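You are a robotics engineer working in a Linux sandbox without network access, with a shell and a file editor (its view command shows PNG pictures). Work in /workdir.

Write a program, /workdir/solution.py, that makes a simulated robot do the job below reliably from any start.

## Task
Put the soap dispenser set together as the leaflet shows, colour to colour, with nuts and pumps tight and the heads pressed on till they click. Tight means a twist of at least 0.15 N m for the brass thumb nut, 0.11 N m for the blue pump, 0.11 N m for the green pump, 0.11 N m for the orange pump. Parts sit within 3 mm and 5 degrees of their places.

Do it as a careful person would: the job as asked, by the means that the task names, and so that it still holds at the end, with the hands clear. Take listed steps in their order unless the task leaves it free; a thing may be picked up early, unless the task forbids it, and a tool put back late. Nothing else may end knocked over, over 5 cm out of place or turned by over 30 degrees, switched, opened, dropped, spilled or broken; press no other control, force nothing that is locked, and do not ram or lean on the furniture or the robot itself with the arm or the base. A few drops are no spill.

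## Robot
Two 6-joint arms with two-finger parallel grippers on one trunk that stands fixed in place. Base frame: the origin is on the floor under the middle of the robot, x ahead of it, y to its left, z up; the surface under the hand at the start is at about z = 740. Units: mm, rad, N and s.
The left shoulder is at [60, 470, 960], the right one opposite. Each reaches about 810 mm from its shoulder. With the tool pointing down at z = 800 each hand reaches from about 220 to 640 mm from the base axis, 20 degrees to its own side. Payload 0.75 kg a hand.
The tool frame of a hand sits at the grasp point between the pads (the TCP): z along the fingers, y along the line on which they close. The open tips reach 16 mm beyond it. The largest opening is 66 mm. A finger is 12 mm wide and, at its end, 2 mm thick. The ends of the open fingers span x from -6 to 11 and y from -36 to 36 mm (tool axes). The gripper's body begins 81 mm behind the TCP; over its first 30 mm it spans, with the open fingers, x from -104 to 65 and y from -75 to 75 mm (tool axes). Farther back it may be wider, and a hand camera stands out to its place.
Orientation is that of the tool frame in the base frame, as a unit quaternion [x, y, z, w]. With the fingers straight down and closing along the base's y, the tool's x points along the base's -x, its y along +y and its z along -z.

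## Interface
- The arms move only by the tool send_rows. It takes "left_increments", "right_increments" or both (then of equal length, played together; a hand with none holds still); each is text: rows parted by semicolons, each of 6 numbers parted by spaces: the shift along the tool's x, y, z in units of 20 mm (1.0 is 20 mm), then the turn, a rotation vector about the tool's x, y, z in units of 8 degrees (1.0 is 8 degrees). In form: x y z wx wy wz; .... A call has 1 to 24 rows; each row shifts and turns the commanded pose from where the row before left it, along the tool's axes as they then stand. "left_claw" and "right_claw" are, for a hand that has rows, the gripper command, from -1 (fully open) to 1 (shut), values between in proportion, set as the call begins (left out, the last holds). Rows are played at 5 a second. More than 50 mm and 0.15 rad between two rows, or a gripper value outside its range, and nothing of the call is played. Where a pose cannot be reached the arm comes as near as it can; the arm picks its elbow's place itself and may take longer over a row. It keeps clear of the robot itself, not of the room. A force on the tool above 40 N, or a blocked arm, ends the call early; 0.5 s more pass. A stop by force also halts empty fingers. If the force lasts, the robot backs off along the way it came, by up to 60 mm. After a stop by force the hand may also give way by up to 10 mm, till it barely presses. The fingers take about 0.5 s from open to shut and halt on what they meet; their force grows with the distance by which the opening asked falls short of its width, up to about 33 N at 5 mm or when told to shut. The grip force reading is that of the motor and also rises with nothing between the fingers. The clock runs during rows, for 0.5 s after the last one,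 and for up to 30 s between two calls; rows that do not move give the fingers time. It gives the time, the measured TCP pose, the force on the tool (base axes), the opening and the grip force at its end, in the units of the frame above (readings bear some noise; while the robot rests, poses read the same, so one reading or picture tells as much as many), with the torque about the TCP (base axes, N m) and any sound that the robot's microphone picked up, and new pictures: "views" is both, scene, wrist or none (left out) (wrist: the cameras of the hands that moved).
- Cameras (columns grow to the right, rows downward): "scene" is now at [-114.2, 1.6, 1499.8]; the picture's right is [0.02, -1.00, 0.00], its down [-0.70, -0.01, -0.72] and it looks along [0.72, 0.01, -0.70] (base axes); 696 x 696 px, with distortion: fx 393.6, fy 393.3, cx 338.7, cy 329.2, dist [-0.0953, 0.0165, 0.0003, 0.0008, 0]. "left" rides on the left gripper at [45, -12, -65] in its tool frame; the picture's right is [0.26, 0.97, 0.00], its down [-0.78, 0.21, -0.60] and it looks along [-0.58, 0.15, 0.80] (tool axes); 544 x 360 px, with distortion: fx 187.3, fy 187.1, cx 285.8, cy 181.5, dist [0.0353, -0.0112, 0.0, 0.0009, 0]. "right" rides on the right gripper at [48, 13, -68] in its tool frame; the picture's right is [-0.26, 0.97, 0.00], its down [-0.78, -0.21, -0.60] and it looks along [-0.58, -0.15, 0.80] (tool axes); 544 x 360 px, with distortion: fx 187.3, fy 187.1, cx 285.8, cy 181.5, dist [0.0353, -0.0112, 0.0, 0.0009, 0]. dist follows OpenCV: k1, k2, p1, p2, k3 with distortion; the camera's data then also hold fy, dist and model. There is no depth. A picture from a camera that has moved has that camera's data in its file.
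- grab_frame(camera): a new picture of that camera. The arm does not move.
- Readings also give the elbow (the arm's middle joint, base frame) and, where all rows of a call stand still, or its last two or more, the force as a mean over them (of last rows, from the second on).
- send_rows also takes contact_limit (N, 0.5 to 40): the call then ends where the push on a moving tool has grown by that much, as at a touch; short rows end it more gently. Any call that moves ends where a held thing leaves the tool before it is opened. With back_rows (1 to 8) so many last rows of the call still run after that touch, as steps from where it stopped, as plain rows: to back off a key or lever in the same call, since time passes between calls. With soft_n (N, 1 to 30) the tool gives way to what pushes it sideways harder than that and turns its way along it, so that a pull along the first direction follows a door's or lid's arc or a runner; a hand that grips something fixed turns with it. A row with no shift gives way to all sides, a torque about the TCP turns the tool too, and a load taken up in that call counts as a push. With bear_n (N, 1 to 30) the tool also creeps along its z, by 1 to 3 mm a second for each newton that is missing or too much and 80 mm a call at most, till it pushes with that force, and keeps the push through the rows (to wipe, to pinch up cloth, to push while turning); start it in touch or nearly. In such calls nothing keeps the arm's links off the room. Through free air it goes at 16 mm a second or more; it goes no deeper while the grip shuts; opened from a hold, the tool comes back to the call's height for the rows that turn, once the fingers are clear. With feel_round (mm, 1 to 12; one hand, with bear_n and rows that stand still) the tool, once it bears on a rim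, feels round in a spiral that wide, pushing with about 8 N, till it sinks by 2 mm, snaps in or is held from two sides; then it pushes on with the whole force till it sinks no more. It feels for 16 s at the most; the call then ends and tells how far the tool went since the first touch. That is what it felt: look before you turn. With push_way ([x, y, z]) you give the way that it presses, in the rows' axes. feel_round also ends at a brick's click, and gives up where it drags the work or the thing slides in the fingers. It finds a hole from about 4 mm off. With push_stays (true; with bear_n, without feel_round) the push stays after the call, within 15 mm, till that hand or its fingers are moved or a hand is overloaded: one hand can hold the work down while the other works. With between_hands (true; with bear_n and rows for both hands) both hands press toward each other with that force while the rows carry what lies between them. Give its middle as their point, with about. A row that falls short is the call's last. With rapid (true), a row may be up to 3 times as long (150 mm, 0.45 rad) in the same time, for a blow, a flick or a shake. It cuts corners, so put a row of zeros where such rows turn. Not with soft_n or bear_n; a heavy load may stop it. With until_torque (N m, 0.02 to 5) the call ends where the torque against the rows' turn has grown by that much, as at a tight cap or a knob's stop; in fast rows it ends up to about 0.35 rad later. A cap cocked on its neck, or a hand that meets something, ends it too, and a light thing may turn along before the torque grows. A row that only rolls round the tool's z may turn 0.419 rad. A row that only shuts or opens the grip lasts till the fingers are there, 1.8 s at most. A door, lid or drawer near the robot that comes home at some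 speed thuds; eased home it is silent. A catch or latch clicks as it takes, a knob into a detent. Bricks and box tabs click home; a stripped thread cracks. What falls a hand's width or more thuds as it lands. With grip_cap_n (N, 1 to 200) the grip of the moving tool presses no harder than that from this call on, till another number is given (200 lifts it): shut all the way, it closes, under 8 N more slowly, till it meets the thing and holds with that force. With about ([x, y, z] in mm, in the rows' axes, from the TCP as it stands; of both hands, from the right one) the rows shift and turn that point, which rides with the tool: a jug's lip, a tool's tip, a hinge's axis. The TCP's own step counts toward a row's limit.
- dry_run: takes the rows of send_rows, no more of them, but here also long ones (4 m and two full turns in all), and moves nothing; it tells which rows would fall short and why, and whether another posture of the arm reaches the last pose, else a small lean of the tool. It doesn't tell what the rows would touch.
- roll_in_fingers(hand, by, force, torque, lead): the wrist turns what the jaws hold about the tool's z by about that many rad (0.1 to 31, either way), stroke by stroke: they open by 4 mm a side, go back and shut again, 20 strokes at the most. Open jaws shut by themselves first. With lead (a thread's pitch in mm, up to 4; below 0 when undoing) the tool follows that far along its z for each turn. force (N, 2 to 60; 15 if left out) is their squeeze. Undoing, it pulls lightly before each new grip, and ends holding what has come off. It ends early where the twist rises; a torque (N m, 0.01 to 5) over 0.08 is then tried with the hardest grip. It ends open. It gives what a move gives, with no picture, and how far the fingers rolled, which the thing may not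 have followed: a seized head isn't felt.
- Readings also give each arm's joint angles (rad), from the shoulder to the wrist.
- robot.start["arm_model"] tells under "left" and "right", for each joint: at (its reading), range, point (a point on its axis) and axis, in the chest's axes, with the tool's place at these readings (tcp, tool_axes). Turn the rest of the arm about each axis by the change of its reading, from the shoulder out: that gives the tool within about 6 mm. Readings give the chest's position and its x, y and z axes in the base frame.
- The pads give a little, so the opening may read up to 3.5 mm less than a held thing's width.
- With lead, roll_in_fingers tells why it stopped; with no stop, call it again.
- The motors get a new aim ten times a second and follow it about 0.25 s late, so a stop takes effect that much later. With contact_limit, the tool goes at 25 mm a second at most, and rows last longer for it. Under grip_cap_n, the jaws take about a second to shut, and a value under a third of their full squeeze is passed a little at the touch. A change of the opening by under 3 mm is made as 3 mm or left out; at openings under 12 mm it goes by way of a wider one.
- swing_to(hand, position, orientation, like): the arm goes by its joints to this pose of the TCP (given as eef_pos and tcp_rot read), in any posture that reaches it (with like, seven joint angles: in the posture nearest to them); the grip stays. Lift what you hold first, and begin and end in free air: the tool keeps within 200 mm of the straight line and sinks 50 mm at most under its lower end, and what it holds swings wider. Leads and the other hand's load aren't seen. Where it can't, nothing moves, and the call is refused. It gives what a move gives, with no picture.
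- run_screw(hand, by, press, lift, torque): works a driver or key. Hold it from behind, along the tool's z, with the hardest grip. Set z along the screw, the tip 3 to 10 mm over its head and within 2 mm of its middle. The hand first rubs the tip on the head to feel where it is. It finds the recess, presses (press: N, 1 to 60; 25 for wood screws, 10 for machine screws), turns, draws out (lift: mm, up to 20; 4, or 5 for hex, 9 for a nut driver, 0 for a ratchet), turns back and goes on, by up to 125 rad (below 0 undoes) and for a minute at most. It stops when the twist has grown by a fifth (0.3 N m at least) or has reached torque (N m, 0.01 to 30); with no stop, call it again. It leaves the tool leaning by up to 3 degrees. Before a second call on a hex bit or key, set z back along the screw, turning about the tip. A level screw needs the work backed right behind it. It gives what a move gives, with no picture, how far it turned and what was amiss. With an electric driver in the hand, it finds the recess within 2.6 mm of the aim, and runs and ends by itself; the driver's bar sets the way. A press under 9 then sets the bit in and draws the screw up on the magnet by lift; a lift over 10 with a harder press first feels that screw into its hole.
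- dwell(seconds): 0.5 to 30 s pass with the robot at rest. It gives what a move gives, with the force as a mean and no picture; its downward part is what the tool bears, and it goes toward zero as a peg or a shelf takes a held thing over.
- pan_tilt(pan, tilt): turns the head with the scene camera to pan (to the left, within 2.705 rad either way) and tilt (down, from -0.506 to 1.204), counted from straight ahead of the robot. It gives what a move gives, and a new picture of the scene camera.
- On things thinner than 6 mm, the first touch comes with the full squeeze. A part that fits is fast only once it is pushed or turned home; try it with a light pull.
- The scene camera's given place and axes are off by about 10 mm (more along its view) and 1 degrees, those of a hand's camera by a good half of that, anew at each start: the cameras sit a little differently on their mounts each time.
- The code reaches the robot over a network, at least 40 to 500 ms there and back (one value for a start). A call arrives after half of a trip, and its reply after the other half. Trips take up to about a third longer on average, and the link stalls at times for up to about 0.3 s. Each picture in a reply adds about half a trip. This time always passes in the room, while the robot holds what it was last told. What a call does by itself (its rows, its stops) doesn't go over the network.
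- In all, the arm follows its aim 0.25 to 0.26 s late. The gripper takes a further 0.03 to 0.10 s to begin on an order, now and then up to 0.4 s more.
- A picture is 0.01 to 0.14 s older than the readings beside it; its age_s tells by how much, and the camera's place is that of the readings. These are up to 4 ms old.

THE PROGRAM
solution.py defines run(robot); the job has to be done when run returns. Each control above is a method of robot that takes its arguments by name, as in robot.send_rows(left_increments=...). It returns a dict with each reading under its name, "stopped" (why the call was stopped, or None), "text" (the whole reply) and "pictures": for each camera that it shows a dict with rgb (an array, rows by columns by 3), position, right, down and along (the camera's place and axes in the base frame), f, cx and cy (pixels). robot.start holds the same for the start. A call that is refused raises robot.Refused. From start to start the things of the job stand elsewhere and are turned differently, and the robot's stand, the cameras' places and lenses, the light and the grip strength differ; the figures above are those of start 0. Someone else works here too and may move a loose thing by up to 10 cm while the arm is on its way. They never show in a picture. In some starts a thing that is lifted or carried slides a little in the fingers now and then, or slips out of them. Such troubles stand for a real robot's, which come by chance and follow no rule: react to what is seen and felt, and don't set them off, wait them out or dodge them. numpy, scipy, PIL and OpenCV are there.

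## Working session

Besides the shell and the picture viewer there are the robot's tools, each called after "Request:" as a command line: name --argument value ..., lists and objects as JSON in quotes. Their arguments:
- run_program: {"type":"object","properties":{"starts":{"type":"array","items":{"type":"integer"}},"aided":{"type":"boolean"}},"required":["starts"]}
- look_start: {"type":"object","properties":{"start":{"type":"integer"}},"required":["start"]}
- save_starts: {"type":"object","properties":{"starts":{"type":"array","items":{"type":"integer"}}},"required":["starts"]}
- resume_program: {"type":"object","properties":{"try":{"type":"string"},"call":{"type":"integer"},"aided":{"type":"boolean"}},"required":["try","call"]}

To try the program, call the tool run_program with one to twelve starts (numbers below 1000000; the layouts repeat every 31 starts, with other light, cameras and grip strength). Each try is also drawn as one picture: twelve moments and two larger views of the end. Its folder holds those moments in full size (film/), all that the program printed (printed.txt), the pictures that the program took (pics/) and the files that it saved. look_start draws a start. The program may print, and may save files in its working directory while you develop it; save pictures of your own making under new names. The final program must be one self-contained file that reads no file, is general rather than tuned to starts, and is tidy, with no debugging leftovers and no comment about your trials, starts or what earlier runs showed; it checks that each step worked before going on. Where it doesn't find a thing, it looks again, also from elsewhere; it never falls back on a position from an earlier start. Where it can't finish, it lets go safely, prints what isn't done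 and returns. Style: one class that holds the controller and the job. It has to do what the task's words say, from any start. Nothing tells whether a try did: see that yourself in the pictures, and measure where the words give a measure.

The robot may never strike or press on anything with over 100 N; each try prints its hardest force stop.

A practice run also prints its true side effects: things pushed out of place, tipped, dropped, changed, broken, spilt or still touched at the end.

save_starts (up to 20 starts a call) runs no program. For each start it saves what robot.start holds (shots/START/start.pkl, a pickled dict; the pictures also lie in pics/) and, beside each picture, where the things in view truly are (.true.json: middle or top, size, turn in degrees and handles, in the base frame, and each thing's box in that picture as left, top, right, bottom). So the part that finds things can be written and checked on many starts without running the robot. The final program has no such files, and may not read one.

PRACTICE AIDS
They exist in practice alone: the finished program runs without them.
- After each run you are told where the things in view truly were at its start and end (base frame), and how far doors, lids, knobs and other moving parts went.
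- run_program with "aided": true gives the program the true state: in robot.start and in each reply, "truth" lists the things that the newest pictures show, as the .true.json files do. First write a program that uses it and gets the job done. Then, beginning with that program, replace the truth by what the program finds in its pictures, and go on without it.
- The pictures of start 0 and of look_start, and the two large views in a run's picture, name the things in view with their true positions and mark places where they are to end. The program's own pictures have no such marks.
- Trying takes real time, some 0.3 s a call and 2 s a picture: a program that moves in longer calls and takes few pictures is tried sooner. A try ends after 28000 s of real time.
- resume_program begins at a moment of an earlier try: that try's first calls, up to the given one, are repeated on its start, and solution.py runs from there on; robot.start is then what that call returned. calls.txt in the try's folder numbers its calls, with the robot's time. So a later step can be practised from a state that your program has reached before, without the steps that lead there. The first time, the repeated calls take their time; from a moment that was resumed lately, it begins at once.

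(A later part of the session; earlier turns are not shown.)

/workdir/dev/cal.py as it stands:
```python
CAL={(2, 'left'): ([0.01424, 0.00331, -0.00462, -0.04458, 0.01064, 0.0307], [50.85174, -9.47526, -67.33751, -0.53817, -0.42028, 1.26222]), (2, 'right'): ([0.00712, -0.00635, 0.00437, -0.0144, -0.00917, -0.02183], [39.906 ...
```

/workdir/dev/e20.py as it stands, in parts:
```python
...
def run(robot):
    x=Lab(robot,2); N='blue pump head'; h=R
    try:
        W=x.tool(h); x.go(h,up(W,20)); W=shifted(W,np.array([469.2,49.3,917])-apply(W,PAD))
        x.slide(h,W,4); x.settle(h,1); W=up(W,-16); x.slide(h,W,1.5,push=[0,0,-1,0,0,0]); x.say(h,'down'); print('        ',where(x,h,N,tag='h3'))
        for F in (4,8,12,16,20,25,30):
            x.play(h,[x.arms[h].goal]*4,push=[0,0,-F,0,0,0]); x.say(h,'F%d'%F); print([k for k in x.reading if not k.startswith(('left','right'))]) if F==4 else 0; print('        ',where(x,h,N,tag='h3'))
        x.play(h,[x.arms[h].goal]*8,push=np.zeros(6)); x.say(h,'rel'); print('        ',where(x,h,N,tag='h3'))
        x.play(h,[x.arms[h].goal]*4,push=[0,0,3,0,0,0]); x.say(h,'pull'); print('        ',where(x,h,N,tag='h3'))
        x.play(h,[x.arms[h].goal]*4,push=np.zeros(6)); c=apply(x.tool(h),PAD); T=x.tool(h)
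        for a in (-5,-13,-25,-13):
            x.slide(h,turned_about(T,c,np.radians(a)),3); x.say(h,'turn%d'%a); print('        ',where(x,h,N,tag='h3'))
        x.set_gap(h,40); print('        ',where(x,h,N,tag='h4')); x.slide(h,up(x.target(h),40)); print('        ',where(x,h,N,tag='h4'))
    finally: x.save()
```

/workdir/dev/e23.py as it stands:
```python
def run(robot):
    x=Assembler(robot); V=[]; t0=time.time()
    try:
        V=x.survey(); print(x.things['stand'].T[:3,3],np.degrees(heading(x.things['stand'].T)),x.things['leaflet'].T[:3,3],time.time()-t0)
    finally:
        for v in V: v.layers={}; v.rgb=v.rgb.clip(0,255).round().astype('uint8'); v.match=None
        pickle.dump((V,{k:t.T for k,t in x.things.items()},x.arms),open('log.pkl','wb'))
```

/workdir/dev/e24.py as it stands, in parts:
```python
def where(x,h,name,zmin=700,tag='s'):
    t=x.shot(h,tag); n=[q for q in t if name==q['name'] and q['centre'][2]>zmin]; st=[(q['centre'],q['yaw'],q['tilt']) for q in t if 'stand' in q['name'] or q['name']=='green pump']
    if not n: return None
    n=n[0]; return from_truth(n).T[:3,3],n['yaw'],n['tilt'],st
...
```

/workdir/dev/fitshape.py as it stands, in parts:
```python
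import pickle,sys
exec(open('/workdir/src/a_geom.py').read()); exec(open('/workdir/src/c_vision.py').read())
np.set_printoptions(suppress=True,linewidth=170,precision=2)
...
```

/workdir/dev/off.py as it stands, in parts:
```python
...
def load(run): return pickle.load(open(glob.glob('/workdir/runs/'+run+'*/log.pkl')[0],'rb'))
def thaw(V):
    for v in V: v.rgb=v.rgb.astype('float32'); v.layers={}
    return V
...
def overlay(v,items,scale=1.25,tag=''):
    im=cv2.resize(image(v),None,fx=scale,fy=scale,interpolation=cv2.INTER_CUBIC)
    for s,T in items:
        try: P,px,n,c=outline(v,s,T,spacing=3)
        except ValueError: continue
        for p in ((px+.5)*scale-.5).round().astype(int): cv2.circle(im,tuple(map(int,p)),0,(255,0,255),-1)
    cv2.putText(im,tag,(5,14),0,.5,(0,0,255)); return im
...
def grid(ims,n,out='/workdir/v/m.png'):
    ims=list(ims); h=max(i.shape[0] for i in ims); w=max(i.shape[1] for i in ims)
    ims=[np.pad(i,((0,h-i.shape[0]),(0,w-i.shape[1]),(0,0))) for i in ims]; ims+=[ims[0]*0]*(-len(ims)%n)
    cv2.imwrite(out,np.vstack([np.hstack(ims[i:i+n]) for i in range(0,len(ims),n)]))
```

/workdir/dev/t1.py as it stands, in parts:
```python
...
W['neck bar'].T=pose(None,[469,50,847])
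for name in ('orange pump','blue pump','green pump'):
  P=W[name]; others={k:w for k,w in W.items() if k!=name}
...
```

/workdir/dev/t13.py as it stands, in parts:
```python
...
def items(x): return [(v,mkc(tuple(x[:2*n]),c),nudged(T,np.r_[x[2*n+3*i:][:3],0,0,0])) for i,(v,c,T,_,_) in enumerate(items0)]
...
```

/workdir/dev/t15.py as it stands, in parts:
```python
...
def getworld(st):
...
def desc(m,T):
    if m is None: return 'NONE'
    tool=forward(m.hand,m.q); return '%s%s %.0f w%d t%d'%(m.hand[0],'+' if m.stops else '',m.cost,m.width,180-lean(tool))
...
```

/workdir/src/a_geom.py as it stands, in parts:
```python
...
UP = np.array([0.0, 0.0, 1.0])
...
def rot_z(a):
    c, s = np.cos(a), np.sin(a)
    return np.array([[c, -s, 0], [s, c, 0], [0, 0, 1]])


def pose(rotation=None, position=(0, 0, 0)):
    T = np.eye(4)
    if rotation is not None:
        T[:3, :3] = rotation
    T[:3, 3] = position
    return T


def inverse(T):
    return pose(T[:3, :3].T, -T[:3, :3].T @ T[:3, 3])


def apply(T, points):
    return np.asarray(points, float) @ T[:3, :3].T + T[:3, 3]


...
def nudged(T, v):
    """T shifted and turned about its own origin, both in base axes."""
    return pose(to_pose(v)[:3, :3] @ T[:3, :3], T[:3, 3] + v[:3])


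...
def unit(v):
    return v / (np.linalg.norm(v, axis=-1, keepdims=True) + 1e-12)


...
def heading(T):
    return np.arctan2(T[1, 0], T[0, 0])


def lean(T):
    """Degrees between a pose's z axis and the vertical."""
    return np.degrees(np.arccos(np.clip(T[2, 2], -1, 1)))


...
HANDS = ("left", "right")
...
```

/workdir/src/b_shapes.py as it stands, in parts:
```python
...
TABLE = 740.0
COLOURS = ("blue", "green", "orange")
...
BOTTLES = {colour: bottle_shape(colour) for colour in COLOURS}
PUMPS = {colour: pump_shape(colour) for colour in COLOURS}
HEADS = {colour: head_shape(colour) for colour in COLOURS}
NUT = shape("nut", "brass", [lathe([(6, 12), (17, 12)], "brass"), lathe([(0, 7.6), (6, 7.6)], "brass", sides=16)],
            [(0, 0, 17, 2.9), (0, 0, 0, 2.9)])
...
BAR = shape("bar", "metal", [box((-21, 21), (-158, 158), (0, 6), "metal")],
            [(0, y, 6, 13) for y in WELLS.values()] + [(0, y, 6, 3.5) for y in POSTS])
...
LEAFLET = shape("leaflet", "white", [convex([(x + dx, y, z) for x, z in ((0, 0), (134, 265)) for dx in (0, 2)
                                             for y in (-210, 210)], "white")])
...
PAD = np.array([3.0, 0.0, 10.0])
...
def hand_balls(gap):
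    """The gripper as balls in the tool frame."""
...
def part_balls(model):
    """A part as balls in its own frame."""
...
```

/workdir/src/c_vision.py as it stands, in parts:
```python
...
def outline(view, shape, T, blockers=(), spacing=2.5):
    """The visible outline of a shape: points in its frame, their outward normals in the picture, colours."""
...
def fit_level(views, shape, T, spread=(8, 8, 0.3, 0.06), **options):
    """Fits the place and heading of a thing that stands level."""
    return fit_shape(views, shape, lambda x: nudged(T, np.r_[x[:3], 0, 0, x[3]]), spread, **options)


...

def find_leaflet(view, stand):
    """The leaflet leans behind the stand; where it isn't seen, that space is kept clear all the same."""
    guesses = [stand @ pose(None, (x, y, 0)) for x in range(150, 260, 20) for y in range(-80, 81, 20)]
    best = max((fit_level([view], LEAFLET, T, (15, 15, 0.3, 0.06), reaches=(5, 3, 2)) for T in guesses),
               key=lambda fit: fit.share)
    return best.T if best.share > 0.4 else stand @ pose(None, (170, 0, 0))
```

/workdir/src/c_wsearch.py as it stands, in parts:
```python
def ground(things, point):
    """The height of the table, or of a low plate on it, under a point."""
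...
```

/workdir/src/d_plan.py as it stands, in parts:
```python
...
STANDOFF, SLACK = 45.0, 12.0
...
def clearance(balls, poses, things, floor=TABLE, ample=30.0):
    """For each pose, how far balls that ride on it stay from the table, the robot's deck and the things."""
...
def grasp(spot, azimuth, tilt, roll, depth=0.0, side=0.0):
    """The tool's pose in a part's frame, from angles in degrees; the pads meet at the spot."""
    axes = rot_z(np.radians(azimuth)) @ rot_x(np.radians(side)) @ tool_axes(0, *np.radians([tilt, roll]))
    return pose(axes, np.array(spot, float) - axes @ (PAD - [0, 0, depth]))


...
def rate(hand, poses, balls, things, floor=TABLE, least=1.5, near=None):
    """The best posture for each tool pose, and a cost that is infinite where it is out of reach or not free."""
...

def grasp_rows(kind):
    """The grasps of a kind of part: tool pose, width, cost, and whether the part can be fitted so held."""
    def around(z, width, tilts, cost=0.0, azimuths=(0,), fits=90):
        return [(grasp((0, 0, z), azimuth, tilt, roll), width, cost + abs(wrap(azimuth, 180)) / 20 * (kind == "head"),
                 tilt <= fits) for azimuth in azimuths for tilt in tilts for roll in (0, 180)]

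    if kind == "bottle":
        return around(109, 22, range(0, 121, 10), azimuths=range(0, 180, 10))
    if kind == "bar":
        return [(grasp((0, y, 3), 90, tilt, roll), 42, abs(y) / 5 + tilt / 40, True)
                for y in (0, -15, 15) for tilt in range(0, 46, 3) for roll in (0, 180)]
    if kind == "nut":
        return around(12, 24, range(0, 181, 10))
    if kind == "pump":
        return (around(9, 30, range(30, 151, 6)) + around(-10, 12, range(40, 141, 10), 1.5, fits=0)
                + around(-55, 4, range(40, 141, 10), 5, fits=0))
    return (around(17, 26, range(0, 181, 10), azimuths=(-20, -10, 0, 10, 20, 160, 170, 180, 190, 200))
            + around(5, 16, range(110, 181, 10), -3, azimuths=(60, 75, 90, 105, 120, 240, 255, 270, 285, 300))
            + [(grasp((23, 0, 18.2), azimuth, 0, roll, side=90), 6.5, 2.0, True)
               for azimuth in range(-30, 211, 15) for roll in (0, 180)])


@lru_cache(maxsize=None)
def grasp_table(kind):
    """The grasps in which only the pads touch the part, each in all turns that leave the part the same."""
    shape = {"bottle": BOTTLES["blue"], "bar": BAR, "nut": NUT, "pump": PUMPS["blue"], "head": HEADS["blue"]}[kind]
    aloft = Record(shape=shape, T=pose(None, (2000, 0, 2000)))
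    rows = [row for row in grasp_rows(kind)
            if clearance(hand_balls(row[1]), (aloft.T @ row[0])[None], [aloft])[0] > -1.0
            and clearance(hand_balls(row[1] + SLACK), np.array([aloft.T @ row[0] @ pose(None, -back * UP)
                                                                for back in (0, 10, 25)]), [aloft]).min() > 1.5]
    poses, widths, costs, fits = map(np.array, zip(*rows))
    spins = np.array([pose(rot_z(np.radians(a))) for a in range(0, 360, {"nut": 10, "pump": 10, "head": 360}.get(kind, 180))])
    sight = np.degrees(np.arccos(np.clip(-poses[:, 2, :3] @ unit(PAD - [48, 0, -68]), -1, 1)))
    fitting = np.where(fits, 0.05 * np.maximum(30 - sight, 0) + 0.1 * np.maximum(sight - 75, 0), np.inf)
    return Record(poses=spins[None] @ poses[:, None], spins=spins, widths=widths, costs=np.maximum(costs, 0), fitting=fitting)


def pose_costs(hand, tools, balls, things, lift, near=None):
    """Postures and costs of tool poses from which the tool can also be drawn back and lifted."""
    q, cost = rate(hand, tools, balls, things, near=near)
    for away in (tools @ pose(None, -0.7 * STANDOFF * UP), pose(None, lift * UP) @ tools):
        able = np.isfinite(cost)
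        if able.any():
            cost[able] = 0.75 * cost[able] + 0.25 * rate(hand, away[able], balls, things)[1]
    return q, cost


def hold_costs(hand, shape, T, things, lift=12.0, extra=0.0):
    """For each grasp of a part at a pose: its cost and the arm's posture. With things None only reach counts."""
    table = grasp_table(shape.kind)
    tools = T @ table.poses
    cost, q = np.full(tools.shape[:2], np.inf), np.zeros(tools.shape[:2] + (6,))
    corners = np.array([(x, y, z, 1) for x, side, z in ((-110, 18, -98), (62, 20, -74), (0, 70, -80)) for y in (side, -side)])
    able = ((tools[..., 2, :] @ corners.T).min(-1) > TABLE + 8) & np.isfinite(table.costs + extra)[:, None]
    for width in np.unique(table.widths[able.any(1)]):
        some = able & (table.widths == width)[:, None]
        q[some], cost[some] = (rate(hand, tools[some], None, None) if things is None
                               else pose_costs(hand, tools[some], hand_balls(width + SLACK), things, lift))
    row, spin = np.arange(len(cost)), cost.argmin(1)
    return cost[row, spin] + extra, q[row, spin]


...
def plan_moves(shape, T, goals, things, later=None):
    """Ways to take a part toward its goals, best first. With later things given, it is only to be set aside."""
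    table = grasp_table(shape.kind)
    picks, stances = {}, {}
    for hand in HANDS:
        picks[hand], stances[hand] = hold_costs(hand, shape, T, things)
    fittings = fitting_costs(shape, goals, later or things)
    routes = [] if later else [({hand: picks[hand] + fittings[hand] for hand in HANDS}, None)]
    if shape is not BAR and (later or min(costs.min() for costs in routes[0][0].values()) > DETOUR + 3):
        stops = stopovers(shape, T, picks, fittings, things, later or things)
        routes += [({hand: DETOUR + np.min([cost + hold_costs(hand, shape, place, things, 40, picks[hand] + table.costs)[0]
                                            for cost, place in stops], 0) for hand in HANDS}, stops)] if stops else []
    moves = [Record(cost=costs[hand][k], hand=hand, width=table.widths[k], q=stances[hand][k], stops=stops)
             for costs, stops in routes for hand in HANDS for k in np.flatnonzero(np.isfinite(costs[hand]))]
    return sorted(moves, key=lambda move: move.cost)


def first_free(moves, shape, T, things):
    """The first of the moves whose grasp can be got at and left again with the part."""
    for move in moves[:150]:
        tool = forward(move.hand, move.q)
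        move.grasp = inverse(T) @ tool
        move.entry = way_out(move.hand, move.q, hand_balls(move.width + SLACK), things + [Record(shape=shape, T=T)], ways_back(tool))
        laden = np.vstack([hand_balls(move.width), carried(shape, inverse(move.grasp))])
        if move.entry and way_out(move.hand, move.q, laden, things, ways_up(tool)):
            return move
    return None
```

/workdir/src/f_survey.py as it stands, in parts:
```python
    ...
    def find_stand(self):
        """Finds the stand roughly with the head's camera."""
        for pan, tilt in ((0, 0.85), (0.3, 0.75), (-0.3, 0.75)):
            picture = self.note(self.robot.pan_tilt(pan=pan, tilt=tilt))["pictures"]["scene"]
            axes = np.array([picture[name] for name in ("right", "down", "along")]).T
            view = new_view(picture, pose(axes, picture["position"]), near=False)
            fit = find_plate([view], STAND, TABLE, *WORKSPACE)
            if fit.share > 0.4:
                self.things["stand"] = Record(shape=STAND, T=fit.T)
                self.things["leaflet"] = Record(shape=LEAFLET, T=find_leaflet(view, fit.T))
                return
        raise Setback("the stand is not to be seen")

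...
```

View /workdir/v/m.png

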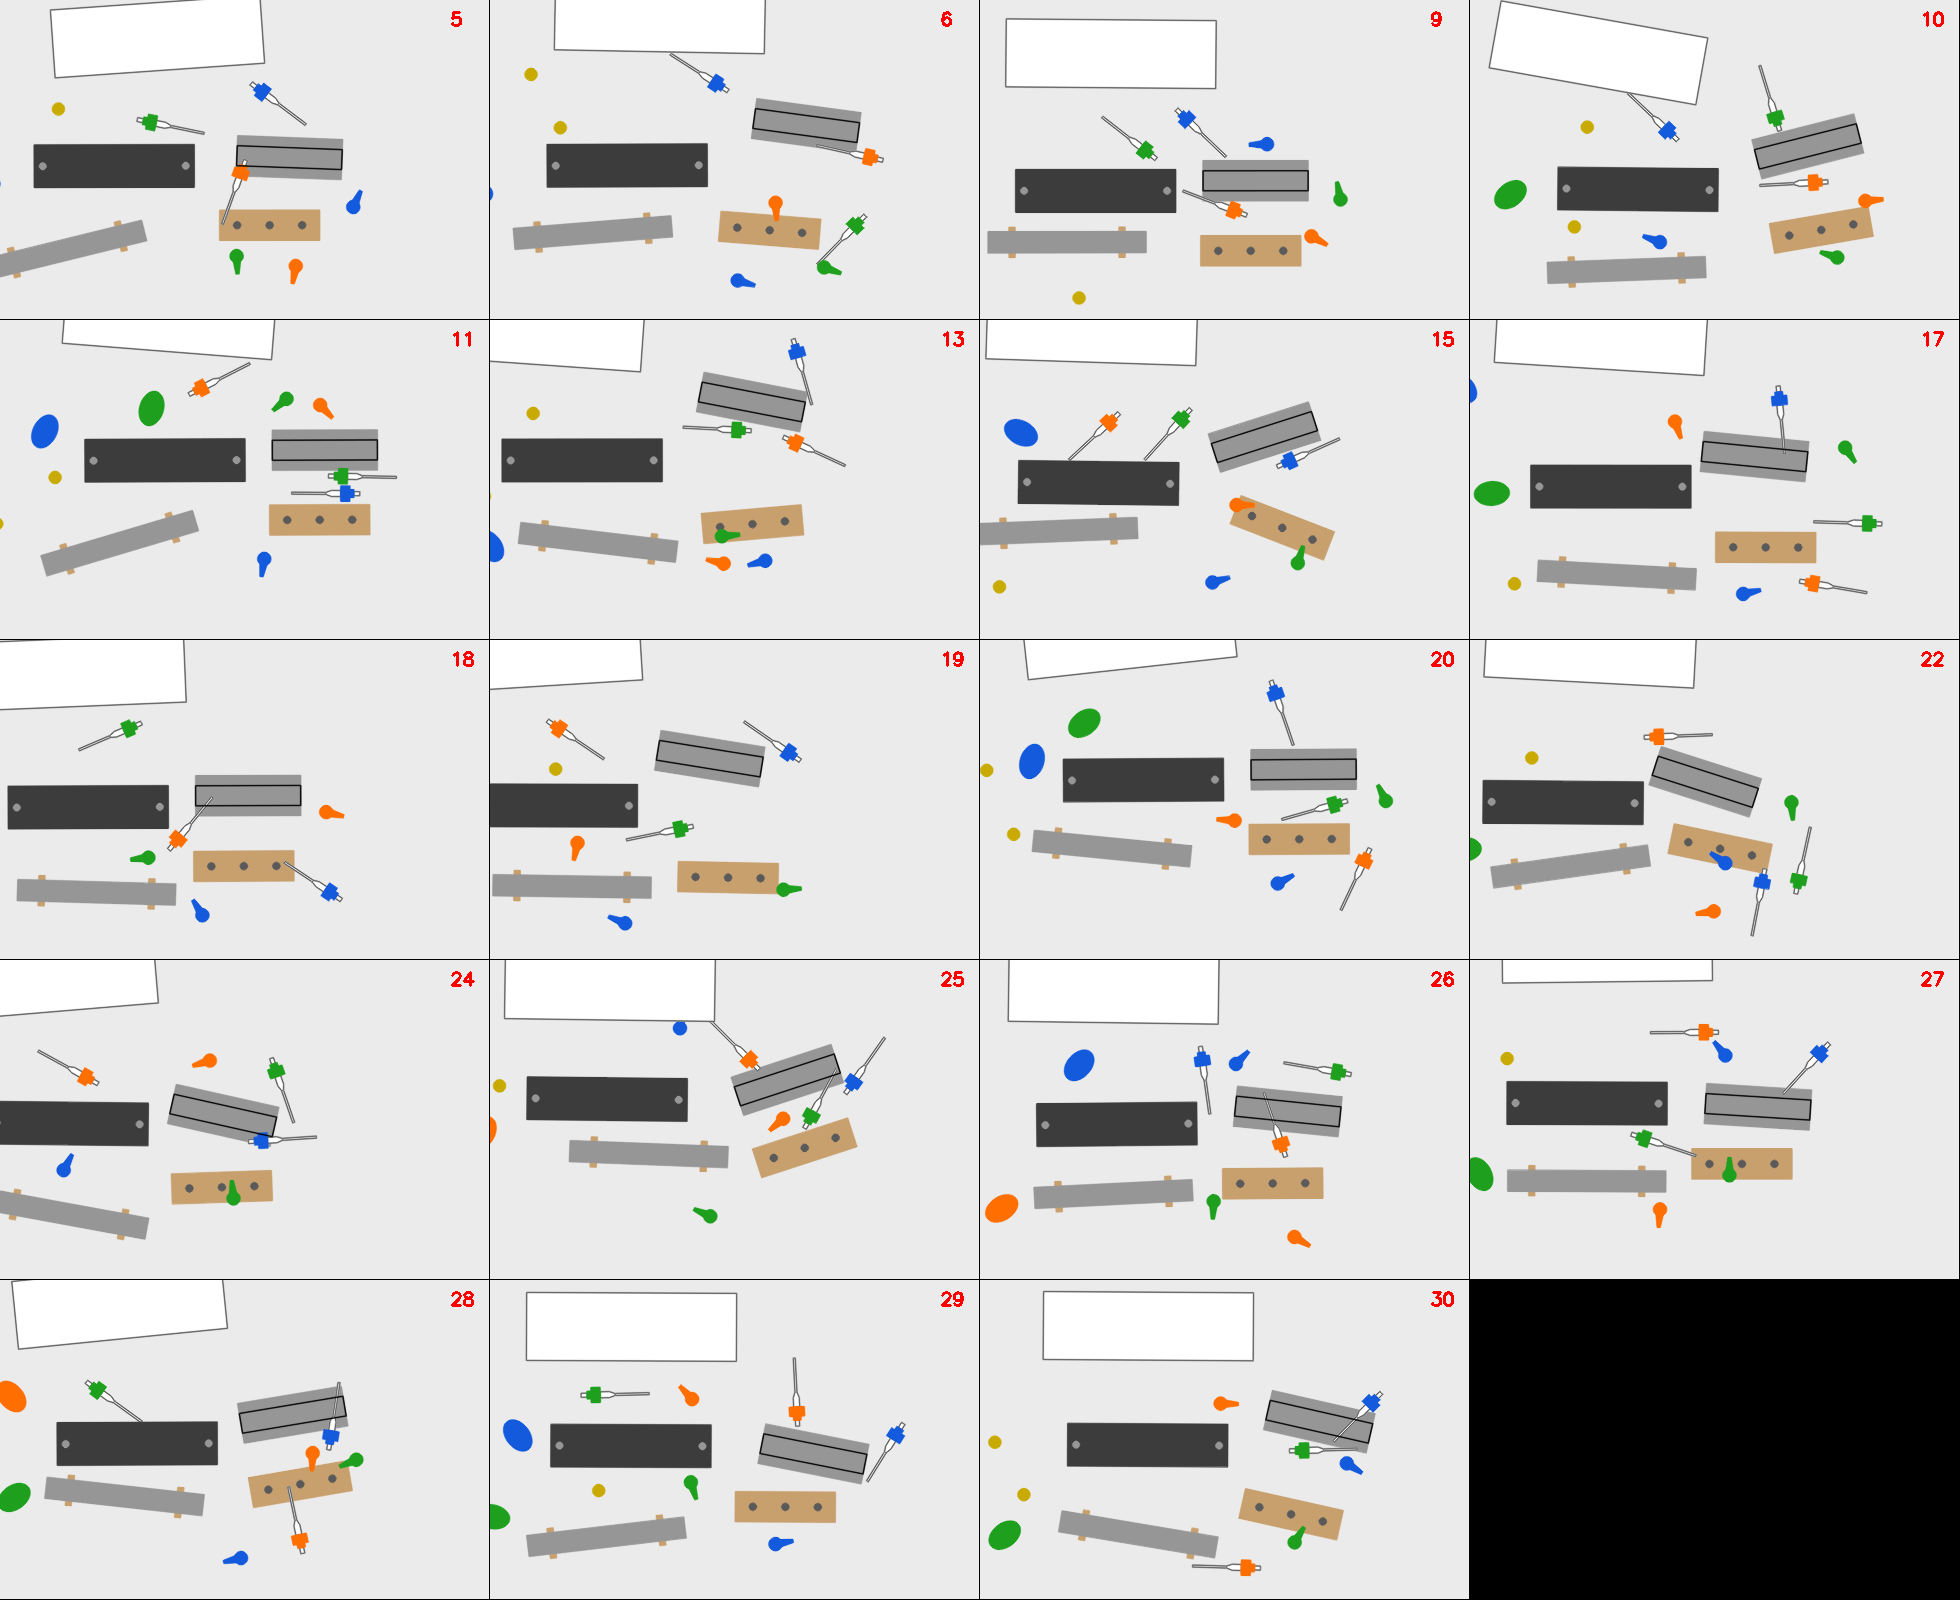

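```bash
cd /workdir && cat > dev/t19.py <<'E'
exec(open('/workdir/dev/off.py').read())
import os
def one(run):
    st=int(run.split('start')[1])%31
    V,Th,arms=pickle.load(open('/workdir/runs/'+run+'/log.pkl','rb')); thaw(V); t0=time.time()
    stand=Th['stand']; T0=Th['leaflet']
    Vs=sorted(V,key=lambda v:-len(outline(v,LEAFLET,T0)[0]))[:6]
    fits=[fit_level(Vs,LEAFLET,T0@pose(None,(x,0,0)),(15,15,0.3,0.06),reaches=(12,8,5,3,2)) for x in range(-20,101,20)]
    f=max(fits,key=lambda f:f.share); rel=inverse(stand)@f.T
    tr=[t for p in glob.glob('/workdir/shots/%d/pics/*.true.json'%st) for t in json.load(open(p))['things'] if t['name']=='leaflet']
    print(st,(inverse(stand)@T0)[:2,3],'%.0f'%np.degrees(heading(T0)),'->',rel[:2,3],'%.1f'%np.degrees(heading(rel)),'%.2f'%f.share,f.T[:2,3],tr[0]['centre'] if tr else '',tr[0]['size'] if tr else '','t%d'%(time.time()-t0),flush=True)
    return [overlay(v,[(LEAFLET,f.T)],.7,str(st)) for v in Vs[:3]]
from multiprocessing import Pool
runs=[r for a in sys.argv[1:] for r in sorted(os.path.basename(p) for p in glob.glob('/workdir/runs/'+a))]
with Pool(2) as p: ims=sum(p.map(one,runs,1),[])
grid(ims[:12],3)
E
OMP_NUM_THREADS=1 python3 dev/t19.py 033_start2 038_start9 039_start25 038_start10
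```

```text
2 [219.07  -5.83] 1 -> [201.3    0.89] -0.3 0.75 [668.24  52.68]   t0
9 [206.19 -30.11] -0 -> [211.   -31.78] 0.0 0.84 [630.21  17.95] [716.0, 19.0, 873.0] [420.0, 193.0, 265.0] t0
10 [204.99  93.09] -10 -> [209.47  92.25] -10.3 0.79 [632.76  35.11]   t0
25 [158.21  -2.97] -1 -> [144.09  -8.88] 1.2 0.45 [666.73  36.17]   t0
```

View /workdir/v/m.png

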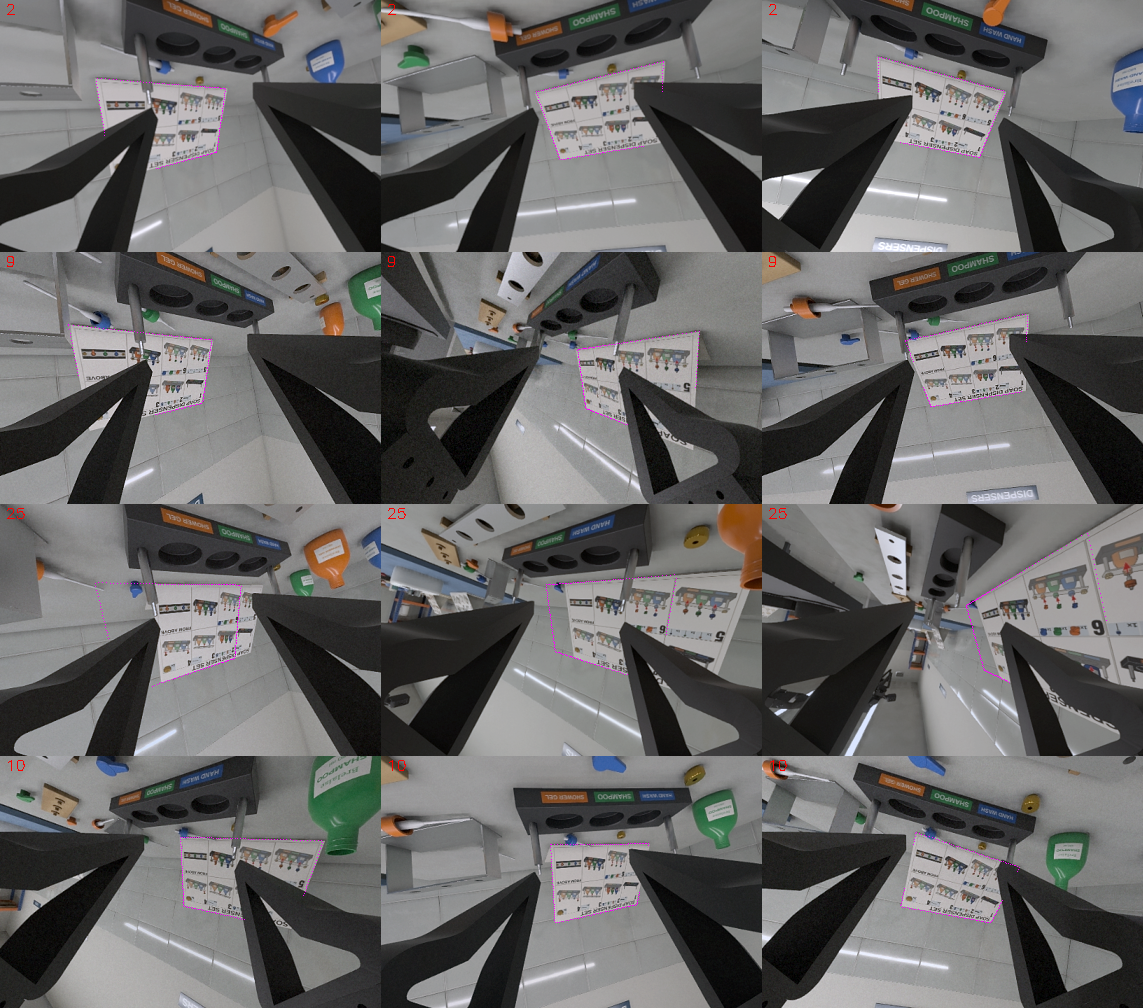

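```bash
cd /workdir && python3 - <<'E'
s=open('src/c_vision.py').read()
a=s.index("def find_leaflet"); 
s=s[:a]+'''def find_leaflet(views, stand):
    """The leaflet leans behind the stand; where it isn't seen, that space is kept clear all the same."""
    usual = stand @ pose(None, (170, 0, 0))
    views = sorted(views, key=lambda view: -len(outline(view, LEAFLET, usual)[0]))[:8:2]
    reaches = (12, 7, 4, 2) if views[0].near else (6, 4, 2)
    best = max((fit_level(views, LEAFLET, stand @ pose(None, (x, y, 0)), (20, 20, 0.3, 0.1), reaches=reaches)
                for x in range(140, 270, 25) for y in range(-140, 141, 28)), key=lambda fit: fit.share)
    return best.T if best.share > 0.4 else usual


'''
open('src/c_vision.py','w').write(s)
s=open('src/f_survey.py').read()
s=s.replace("find_leaflet(view, fit.T)","find_leaflet([view], fit.T)")
open('src/f_survey.py','w').write(s)
E
cat > dev/t19.py <<'E'
exec(open('/workdir/dev/off.py').read())
import os
def one(run):
    st=int(run.split('start')[1])%31
    V,Th,arms=pickle.load(open('/workdir/runs/'+run+'/log.pkl','rb')); thaw(V); t0=time.time()
    stand=Th['stand']; T=find_leaflet(V,stand); rel=inverse(stand)@T
    Vs=sorted(V,key=lambda v:-len(outline(v,LEAFLET,T)[0]))[:6]
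    W=pickle.load(open('/workdir/worlds/%d.pkl'%st,'rb')); W['leaflet']=T; pickle.dump(W,open('/workdir/worlds/%d.pkl'%st,'wb'))
    return '%d:%.0f,%.0f,%.0f/%.2f(%.0f)t%d'%(st,*rel[:2,3],np.degrees(heading(rel)),fit_level(Vs,LEAFLET,T,reaches=(3,2)).share,np.linalg.norm((Th['leaflet']-T)[:2,3]),time.time()-t0)
from multiprocessing import Pool
runs=[r for a in sys.argv[1:] for r in sorted(os.path.basename(p) for p in glob.glob('/workdir/runs/'+a))]
with Pool(2) as p: print(' '.join(p.map(one,runs,1)))
E
OMP_NUM_THREADS=1 python3 dev/t19.py '033_*' '034_*' '038_*' '039_*'
```

```text
0:199,115,6/0.76(124)t2 2:197,0,0/0.73(23)t2 1:234,96,-4/0.70(10)t2 11:216,-5,-4/0.64(2)t2 12:244,42,-0/0.81(10)t2 14:242,-9,4/0.83(8)t2 16:205,61,8/0.80(9)t2 21:239,14,6/0.85(3)t2 23:225,46,-8/0.75(10)t2 26:209,1,-1/0.68(8)t2 3:207,6,4/0.87(21)t2 4:213,-13,5/0.73(18)t2 7:218,64,2/0.54(31)t2 8:245,-58,-4/0.85(13)t2 10:207,91,-9/0.76(3)t2 13:200,124,-5/0.70(32)t2 15:237,17,-1/0.83(5)t2 17:234,23,-3/0.83(1)t2 18:213,11,2/0.76(12)t2 19:220,38,4/0.71(19)t2 5:228,-114,3/0.78(43)t2 6:239,-72,-1/0.80(14)t2 9:211,-32,0/0.83(5)t2 20:206,16,6/0.75(19)t2 22:219,-50,-3/0.80(22)t2 24:213,19,8/0.70(16)t2 25:142,99,1/0.73(104)t2 27:244,-43,1/0.88(3)t2 28:211,37,5/0.74(9)t2 29:202,-36,15/0.60(48)t2 30:207,43,-15/0.70(56)t2
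```

```bash
cd /workdir && sed -i 's/for x in range(140, 270, 25) for y/for x in range(115, 270, 25) for y/' src/c_vision.py && python3 - <<'E'
s=open('src/d_plan.py').read()
a=s.index("def grasp_rows"); b=s.index("def pose_costs")
s=s[:a]+'''def grasp_rows(kind):
    """The grasps of a kind of part. Those that can't fit it serve to fetch it out of a tight place."""
    def family(spot, width, cost, tilts, azimuths=(0,), skews=(0,), sides=(0,), depths=(0,), fits=-1, wider=0):
        return [Record(pose=grasp(spot, azimuth, tilt, roll + skew, depth, side), width=width, fits=tilt <= fits,
                       opening=width + SLACK + wider + abs(skew) // 4, cost=cost + abs(skew) / 12 + abs(side) / 8 - depth / 3)
                for azimuth in azimuths for tilt in tilts for roll in (0, 180)
                for skew in skews for side in sides for depth in depths]

    def either_way(*azimuths):
        return sorted({(sign * azimuth + half) % 360 for azimuth in azimuths for sign in (1, -1) for half in (0, 180)})

    if kind == "bottle":
        return family((0, 0, 109), 22, 0, range(0, 121, 10), range(0, 180, 10), fits=90)
    if kind == "bar":
        return [row for y in (0, -15, 15) for tilt in range(0, 46, 3)
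                for row in family((0, y, 3), 42, abs(y) / 5 + tilt / 40, [tilt], [90], fits=90)]
    if kind == "nut":
        return family((0, 0, 12), 24, 0, range(0, 181, 10), fits=90)
    if kind == "pump":
        across = range(35, 146, 10)
        return (family((0, 0, 9), 30, 0, range(30, 151, 6), fits=90) + family((0, 0, -10), 12, 1.5, across)
                + family((0, 0, 9), 30, 1.5, across, skews=(-28, -14, 14, 28)) + family((0, 0, 35), 8, 5, across)
                + [row for z in (-38, -60, -86) for row in family((0, 0, z), 4, 2 - z / 25, across, skews=range(-40, 41, 20))])
    cap, spout, steep = (0, 0, 17), (25, 0, 18.2), [*range(0, 56, 10), *range(130, 181, 10)]
    return ([row for skew in (0, 10, 20)
             for row in family(cap, 26, skew / 20, range(0, 181, 10), either_way(skew), depths=(0, -3.5), fits=90)]
            + family(cap, 26, 1, steep, either_way(0, 20), sides=(-14, 14), depths=(-2,))
            + family(cap, 26, 3, steep, either_way(33, 46), depths=(0, -3.5), wider=12)
            + family((11.2, 0, 18), 48, 5, steep, either_way(90, 75), depths=(-2,))
            + family(spout, 10, 4, steep, either_way(0, 15, 30), depths=(-3,), wider=2)
            + family((0, 0, 5), 16, 0, range(110, 181, 10), either_way(60, 75, 90))
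            + [row for azimuth in range(-30, 211, 15) for row in family((23, 0, 18.2), 6.5, -9, [0], [azimuth], sides=[90], fits=90)])


@lru_cache(maxsize=None)
def grasp_table(kind):
    """The grasps that the open hand can take up, each in all turns that leave the part the same."""
    shape = {"bottle": BOTTLES["blue"], "bar": BAR, "nut": NUT, "pump": PUMPS["blue"], "head": HEADS["blue"]}[kind]
    aloft = Record(shape=shape, T=pose(None, (2000, 0, 2000)))

    def room(row, gap, *backs):
        return clearance(hand_balls(gap), np.array([aloft.T @ row.pose @ pose(None, -back * UP) for back in backs]), [aloft]).min()

    rows = [row for row in grasp_rows(kind) if room(row, row.opening, 0, 10, 25) > 1.5
            and (row.opening > row.width + SLACK or room(row, row.width, 0) > -2.5 + 1.5 * row.fits)]
    poses, widths, openings, costs, fits = (np.array([vars(row)[key] for row in rows])
                                            for key in ("pose", "width", "opening", "cost", "fits"))
    spins = np.array([pose(rot_z(np.radians(a))) for a in range(0, 360, {"nut": 10, "pump": 10, "head": 360}.get(kind, 180))])
    sight = np.degrees(np.arccos(np.clip(-poses[:, 2, :3] @ unit(PAD - [48, 0, -68]), -1, 1)))
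    fitting = np.where(fits, 0.05 * np.maximum(30 - sight, 0) + 0.1 * np.maximum(sight - 75, 0), np.inf)
    return Record(poses=spins[None] @ poses[:, None], spins=spins, widths=widths, openings=openings, costs=costs, fitting=fitting)


'''+s[b:]
s=s.replace('''    for width in np.unique(table.widths[able.any(1)]):
        some = able & (table.widths == width)[:, None]
        q[some], cost[some] = (rate(hand, tools[some], None, None) if things is None
                               else pose_costs(hand, tools[some], hand_balls(width + SLACK), things, lift))''','''    for opening in np.unique(table.openings[able.any(1)]):
        some = able & (table.openings == opening)[:, None]
        q[some], cost[some] = (rate(hand, tools[some], None, None) if things is None
                               else pose_costs(hand, tools[some], hand_balls(opening), things, lift))''')
s=s.replace("width=table.widths[k], q=","width=table.widths[k], opening=table.openings[k],\n                    q=")
s=s.replace("hand_balls(move.width + SLACK)","hand_balls(move.opening)")
open('src/d_plan.py','w').write(s)
E
cat > dev/t20.py <<'E'
exec(open('/workdir/dev/t15.py').read().split("def one")[0])
def one(st):
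    th=getworld(st); out=[]; t0=time.time()
    for n in ['left nut','right nut']+[c+' '+k for k in('pump','head') for c in COLOURS]:
        t=th[n]; others=[o for k,o in th.items() if k!=n]; tb=grasp_table(t.shape.kind); M=[]
        for h in HANDS:
            c,q=hold_costs(h,t.shape,t.T,others,extra=tb.costs)
            M+=[Record(cost=c[k],hand=h,width=tb.widths[k],opening=tb.openings[k],q=q[k],stops=None) for k in np.flatnonzero(np.isfinite(c))]
        M.sort(key=lambda m:m.cost); m=first_free(M,t.shape,t.T,others)
        if m is None or m.cost>9: out.append('%s%s:%s(%d)'%(n[0],n.split()[1][:2],desc(m,t.T),len(M)))
    return '%d: %s'%(st,' | '.join(out))
if __name__=='__main__':
    t0=time.time()
    for k in ('bottle','bar','nut','pump','head'): t=grasp_table(k); print(k,t.poses.shape,len(grasp_rows(k)),{float(w):int((t.widths==w).sum()) for w in set(t.widths)},'%.1f'%(time.time()-t0))
    from multiprocessing import Pool
    with Pool(2) as p: print('\n'.join(p.map(one,[int(a) for a in sys.argv[1:]] or range(31),1)))
    print(time.time()-t0)
E
OMP_NUM_THREADS=1 python3 dev/t20.py
```

```text
bottle (419, 2, 4, 4) 468 {22.0: 419} 0.2
bar (90, 2, 4, 4) 96 {42.0: 90} 0.2
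nut (38, 36, 4, 4) 38 {24.0: 38} 0.3
pump (430, 36, 4, 4) 546 {8.0: 17, 12.0: 13, 4.0: 268, 30.0: 132} 0.4
head (1884, 1, 4, 4) 2010 {6.5: 32, 10.0: 162, 48.0: 144, 16.0: 130, 26.0: 1416} 1.2
0: opu:NONE(0)
1: gpu:NONE(0)
2: 
3: 
4: bpu:NONE(0) | gpu:NONE(0) | ohe:NONE(0)
5: 
6: 
7: 
8: rnu:NONE(0) | gpu:r 12 w4 t12(1)
9: 
10: 
11: 
12: gpu:NONE(0)
13: bpu:NONE(0)
14: 
15: 
16: rnu:NONE(0)
17: ohe:NONE(0)
18: 
19: 
20: 
21: opu:NONE(0)
22: 
23: gpu:r 10 w4 t38(99)
24: 
25: 
26: 
27: 
28: 
29: 
30: 
30.376065969467163
```

```bash
cd /workdir && cat > dev/t21.py <<'E'
exec(open('/workdir/dev/t15.py').read().split("def one")[0])
def one(a):
    st,n=a; th=getworld(st); t=th[n]; tb=grasp_table(t.shape.kind); tools=(t.T@tb.poses); res=[]
    for h in HANDS:
        for op in np.unique(tb.openings):
            k=np.flatnonzero(tb.openings==op); P=tools[k].reshape(-1,4,4); kk=np.repeat(k,tools.shape[1]); ok=P[:,2,2]<-.4; P,kk=P[ok],kk[ok]
            if not len(P): continue
            q,c=rate(h,P,None,None); ok=np.isfinite(c); P,kk,q=P[ok],kk[ok],q[ok]
            if not len(P): continue
            R={m:clearance(hand_balls(op),P,[o],floor=0) for m,o in th.items() if m!=n}; R['table']=clearance(hand_balls(op),P,[]); names=list(R); A=np.array([R[m] for m in names])
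            for i in np.argsort(-A.min(0))[:2]: res.append((A[:,i].min(),h[0],names[A[:,i].argmin()],tb.widths[kk[i]],round(180-lean(P[i])),round(q[i,2],2)))
    res.sort(reverse=True); return '%d %s %s: '%(st,n,t.T[:2,3].round())+' '.join('[%.1f %s %s w%d t%d e%.2f]'%r for r in res[:4])
from multiprocessing import Pool
C=[(0,'orange pump'),(1,'green pump'),(4,'blue pump'),(4,'green pump'),(4,'orange head'),(8,'right nut'),(8,'green pump'),(12,'green pump'),(13,'blue pump'),(16,'right nut'),(17,'orange head'),(21,'orange pump')]
with Pool(2) as p: print('\n'.join(p.map(one,C,1)))
E
OMP_NUM_THREADS=1 python3 dev/t21.py
```

```text
0 orange pump [ 710. -304.]: [-12.4 r pump holder w4 t50 e0.98] [-12.4 r pump holder w30 t50 e1.25] [-12.5 r pump holder w4 t66 e1.19] [-12.6 r pump holder w4 t66 e1.25]
1 green pump [577. -40.]: [6.7 r blue head w30 t31 e0.82] [2.9 r stand w30 t33 e0.79] [2.6 r blue head w30 t26 e0.69] [2.1 r blue head w30 t36 e0.96]
4 blue pump [ 677. -169.]: [-6.8 r pump holder w8 t54 e1.31] [-8.2 r pump holder w8 t44 e1.22] [-9.5 r pump holder w30 t26 e0.66] [-12.7 r pump holder w30 t29 e0.71]
4 green pump [ 642. -123.]: [0.9 r pump holder w8 t56 e1.07] [-0.5 r table w8 t61 e0.99] [-7.4 r pump holder w30 t49 e1.31] [-8.2 r pump holder w30 t47 e1.26]
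4 orange head [594.  27.]: [-0.2 l stand w26 t42 e0.94] [-4.5 l stand w26 t40 e0.87] [-9.5 l stand w26 t50 e0.86] [-16.6 l stand w26 t40 e0.79]
8 right nut [599.  58.]: [-4.8 l stand w24 t30 e0.76] [-10.9 l stand w24 t40 e1.02]
8 green pump [ 573. -280.]: [4.9 r table w4 t12 e0.73] [3.4 r pump holder w4 t24 e0.87] [1.9 r pump holder w8 t49 e2.04] [1.9 r pump holder w8 t51 e1.85]
12 green pump [549. -66.]: [2.3 r pump holder w12 t17 e0.67] [1.1 r pump holder w30 t26 e0.84] [-0.1 r pump holder w30 t34 e0.80] [-2.7 r pump holder w30 t39 e0.94]
13 blue pump [ 726. -336.]: [0.8 r pump holder w4 t47 e0.96] [0.5 r table w4 t47 e0.99] [0.3 r table w4 t47 e0.95] [0.2 r table w4 t52 e1.20]
16 right nut [563.  10.]: [-0.9 r stand w24 t40 e0.87] [-1.6 r stand w24 t40 e0.93] [-5.8 l stand w24 t40 e0.81] [-7.0 l stand w24 t50 e0.94]
17 orange head [ 598. -129.]: [0.5 r pump holder w26 t40 e0.78] [-0.5 r pump holder w26 t40 e0.77] [-3.7 r pump holder w26 t24 e0.74] [-4.1 r pump holder w26 t33 e0.75]
21 orange pump [608. -76.]: [-12.8 r pump holder w30 t63 e1.43] [-13.3 r pump holder w30 t43 e0.79] [-14.0 r pump holder w30 t26 e0.77] [-15.3 r pump holder w30 t34 e0.72]
```

```bash
cd /workdir && python3 - <<'E'
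s=open('src/d_plan.py').read()
s=s.replace('''        return family((0, 0, 12), 24, 0, range(0, 181, 10), fits=90)
''','''        return (family((0, 0, 12), 24, 0, range(0, 181, 5), fits=90)
                + family((0, 0, 12), 24, 1, range(20, 56, 5), skews=(-35, -18, 18, 35), depths=(-3,)))
''')
s=s.replace('''            + family(cap, 26, 1, steep, either_way(0, 20), sides=(-14, 14), depths=(-2,))
''','''            + family(cap, 26, 1, steep, either_way(0, 15, 30), sides=(-24, -12, 12, 24), depths=(-1.5,), wider=4)
''')
open('src/d_plan.py','w').write(s)
E
cat > dev/t22.py <<'E'
exec(open('/workdir/dev/t15.py').read().split("def one")[0])
def best(th,n):
    t=th[n]; others=[o for k,o in th.items() if k!=n]; tb=grasp_table(t.shape.kind); M=[]
    for h in HANDS:
        c,q=hold_costs(h,t.shape,t.T,others,extra=tb.costs)
        M+=[Record(cost=c[k],hand=h,width=tb.widths[k],opening=tb.openings[k],q=q[k],stops=None) for k in np.flatnonzero(np.isfinite(c))]
    M.sort(key=lambda m:m.cost); return first_free(M,t.shape,t.T,others)
def one(a):
    st,n=a; th=getworld(st); H=th['pump holder']; home=H.T; T0=th[n].T; out='%d %s now %s: '%(st,n,desc(best(th,n),0)); R=[]
    rides=ground([H],apply(T0,th[n].shape.middle))>TABLE+1
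    if 'nut' in n or (st,n)==(4,'orange head'): return out
    for d in (38,70):
        R=[]
        for a in range(0,360,45):
            for yaw in (0,-18,18):
                H.T=nudged(home,np.r_[d*np.cos(np.radians(a)),d*np.sin(np.radians(a)),0,0,0,np.radians(yaw)])
                if rides: th[n].T=H.T@inverse(home)@T0
                hit=[k[0]+k.split()[-1][:2] for k,o in th.items() if o is not H and k!='leaflet' and clearance(part_balls(o.shape),o.T[None],[H],floor=0)[0]<0]
                if any(k in('sst','pbo') for k in hit): continue
                m=best(th,n)
                if m: R.append((m.cost,a,yaw,desc(m,0),hit))
        R.sort(); out+='\n    d%d '%d+' '.join('[a%d y%d %s %s]'%(r[1],r[2],r[3],','.join(r[4])) for r in R[:4])
    return out
from multiprocessing import Pool
C=[(0,'orange pump'),(1,'green pump'),(4,'blue pump'),(4,'green pump'),(4,'orange head'),(8,'right nut'),(8,'green pump'),(12,'green pump'),(13,'blue pump'),(16,'right nut'),(17,'orange head'),(21,'orange pump')]
with Pool(2) as p: print('\n'.join(p.map(one,C,1)))
E
time OMP_NUM_THREADS=1 python3 dev/t22.py
```

```text
0 orange pump now NONE: 
    d38 
    d70 [a315 y-18 r 7 w4 t41 gpu,opu] [a0 y-18 r 8 w4 t41 gpu,opu] [a90 y-18 r 10 w8 t31 ] [a270 y-18 r 12 w4 t39 opu]
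1 green pump now NONE: 
    d38 [a135 y18 r 4 w30 t32 opu] [a180 y0 r 4 w30 t32 opu] [a180 y18 r 4 w30 t32 opu] [a225 y-18 r 4 w30 t32 ]
    d70 [a135 y0 r 4 w30 t32 opu] [a135 y18 r 4 w30 t32 opu] [a180 y-18 r 4 w30 t32 opu] [a180 y0 r 4 w30 t32 opu]
4 blue pump now NONE: 
    d38 [a0 y0 r 7 w8 t53 bpu] [a315 y0 r 9 w8 t54 bpu,gpu]
    d70 [a180 y18 r 4 w30 t30 ] [a180 y0 r 4 w30 t30 ] [a0 y0 r 7 w8 t43 bpu] [a0 y18 r 7 w8 t43 bpu]
4 green pump now NONE: 
    d38 
    d70 
4 orange head now NONE: 
8 right nut now NONE: 
8 green pump now r 12 w4 t12: 
    d38 [a270 y18 r 6 w4 t20 gpu,opu,ohe] [a225 y18 r 7 w4 t17 gpu,opu] [a180 y18 r 8 w4 t21 gpu,opu] [a225 y0 r 9 w4 t7 gpu,opu]
    d70 [a270 y18 r 5 w4 t20 gpu,opu,ohe] [a225 y18 r 5 w4 t20 gpu,opu,ohe] [a225 y0 r 6 w4 t7 gpu,opu] [a270 y0 r 6 w4 t34 gpu,ohe]
12 green pump now NONE: 
    d38 [a225 y18 r 2 w30 t36 ] [a180 y18 r 2 w30 t36 ] [a270 y18 r 2 w30 t36 ] [a225 y0 r 2 w30 t36 ]
    d70 [a225 y0 r 2 w30 t36 ] [a225 y18 r 2 w30 t36 ] [a270 y18 r 2 w30 t36 ] [a180 y0 r 2 w30 t36 ]
13 blue pump now NONE: 
    d38 [a135 y-18 r 2 w30 t42 gpu,opu] [a180 y-18 r 2 w30 t42 gpu,opu] [a180 y0 r 3 w30 t36 gpu,opu] [a90 y-18 r 3 w30 t36 gpu]
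    d70 [a135 y-18 r 2 w30 t42 gpu] [a180 y-18 r 2 w30 t42 gpu,opu] [a180 y0 r 2 w30 t42 gpu,opu] [a135 y0 r 2 w30 t42 gpu]
16 right nut now r 7 w24 t40: 
17 orange head now r 8 w26 t41: 
    d38 [a225 y18 r 1 w26 t29 ] [a270 y18 r 1 w26 t29 ] [a225 y0 r 2 w26 t29 ] [a180 y18 r 2 w26 t19 ]
    d70 [a180 y18 r 1 w26 t29 ] [a225 y-18 r 1 w26 t29 ] [a225 y0 r 1 w26 t29 ] [a225 y18 r 1 w26 t29 ]
21 orange pump now NONE: 
    d38 [a180 y18 r 7 w4 t43 ghe]
    d70 [a180 y18 r 1 w30 t34 ghe] [a225 y18 r 2 w30 t34 bhe,ghe] [a225 y0 r 4 w30 t29 bhe,ghe] [a0 y-18 r 7 w30 t51 bpu,opu]
real	0m26.873s
user	0m50.348s
sys	0m1.676s
```

```bash
cd /workdir && cat > dev/t23.py <<'E'
exec(open('/workdir/dev/t15.py').read().split("def one")[0])
def one(a):
    st,n=a; th=getworld(st); t=th[n]; res=[]; others=[o for k,o in th.items() if k!=n]; rng=np.random.default_rng(0)
    spot=apply(t.T,(0,0,12 if 'nut' in n else 17))
    for h in HANDS:
        par=np.c_[rng.uniform(-180,180,150000),rng.uniform(10,60,150000),rng.uniform(-180,180,150000)]
        inc=np.degrees(np.arcsin(abs(np.sin(np.radians(par[:,1]))*np.sin(np.radians(par[:,2]))))); par=par[inc<28]; inc=inc[inc<28]
        R=Rotation.from_euler('ZYZ',np.c_[par[:,0],180-par[:,1],par[:,2]],degrees=True).as_matrix(); P=np.tile(np.eye(4),(len(R),1,1)); P[:,:3,:3]=R; P[:,:3,3]=spot-R@(PAD+[0,0,3])
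        q,c=rate(h,P,None,None); ok=np.isfinite(c); P,par,q,inc=P[ok],par[ok],q[ok],inc[ok]
        if not len(P): continue
        cl=np.concatenate([clearance(hand_balls(36),P[i:i+500],others,floor=735) for i in range(0,len(P),500)])
        for i in np.argsort(-cl)[:5]: res.append((cl[i],h[0],*par[i],inc[i],q[i,2]))
    res.sort(reverse=True); return '%d %s %s: '%(st,n,t.T[:2,3].round())+' '.join('[%.1f %s az%d t%d r%d i%d e%.2f]'%r for r in res[:6])
from multiprocessing import Pool
C=[(4,'orange head'),(8,'right nut'),(16,'right nut'),(3,'right nut')]
with Pool(2) as p: print('\n'.join(p.map(one,C,1)))
E
time OMP_NUM_THREADS=1 python3 dev/t23.py
```

```text
4 orange head [594.  27.]: [7.3 l az-65 t37 r-39 i23 e0.76] [6.6 l az-65 t39 r-38 i23 e0.80] [6.3 l az-66 t39 r-38 i23 e0.78] [6.3 l az-64 t37 r-37 i21 e0.76] [6.2 l az-69 t41 r-39 i24 e0.77] [-4.1 r az30 t52 r157 i17 e0.90]
8 right nut [599.  58.]: [2.2 l az-63 t30 r-19 i9 e0.70] [1.9 l az-70 t38 r-38 i22 e0.81] [1.6 l az-64 t31 r-23 i12 e0.72] [1.5 l az-66 t34 r-27 i14 e0.78] [1.4 l az-69 t35 r-35 i19 e0.76]
16 right nut [563.  10.]: [8.5 r az60 t33 r21 i11 e0.72] [8.3 r az59 t35 r21 i12 e0.77] [8.0 r az59 t33 r21 i11 e0.73] [8.0 r az60 t34 r24 i13 e0.74] [7.9 r az56 t38 r21 i13 e0.89] [6.7 l az-64 t30 r-38 i18 e0.71]
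3 right nut [566.  64.]: [11.9 l az-53 t16 r0 i0 e0.62] [11.9 l az-38 t17 r0 i0 e0.71] [11.9 l az-29 t17 r0 i0 e0.66] [11.9 l az-22 t17 r0 i0 e0.65] [11.8 l az-46 t18 r0 i0 e0.74]
real	0m2.740s
user	0m4.333s
sys	0m0.201s
```

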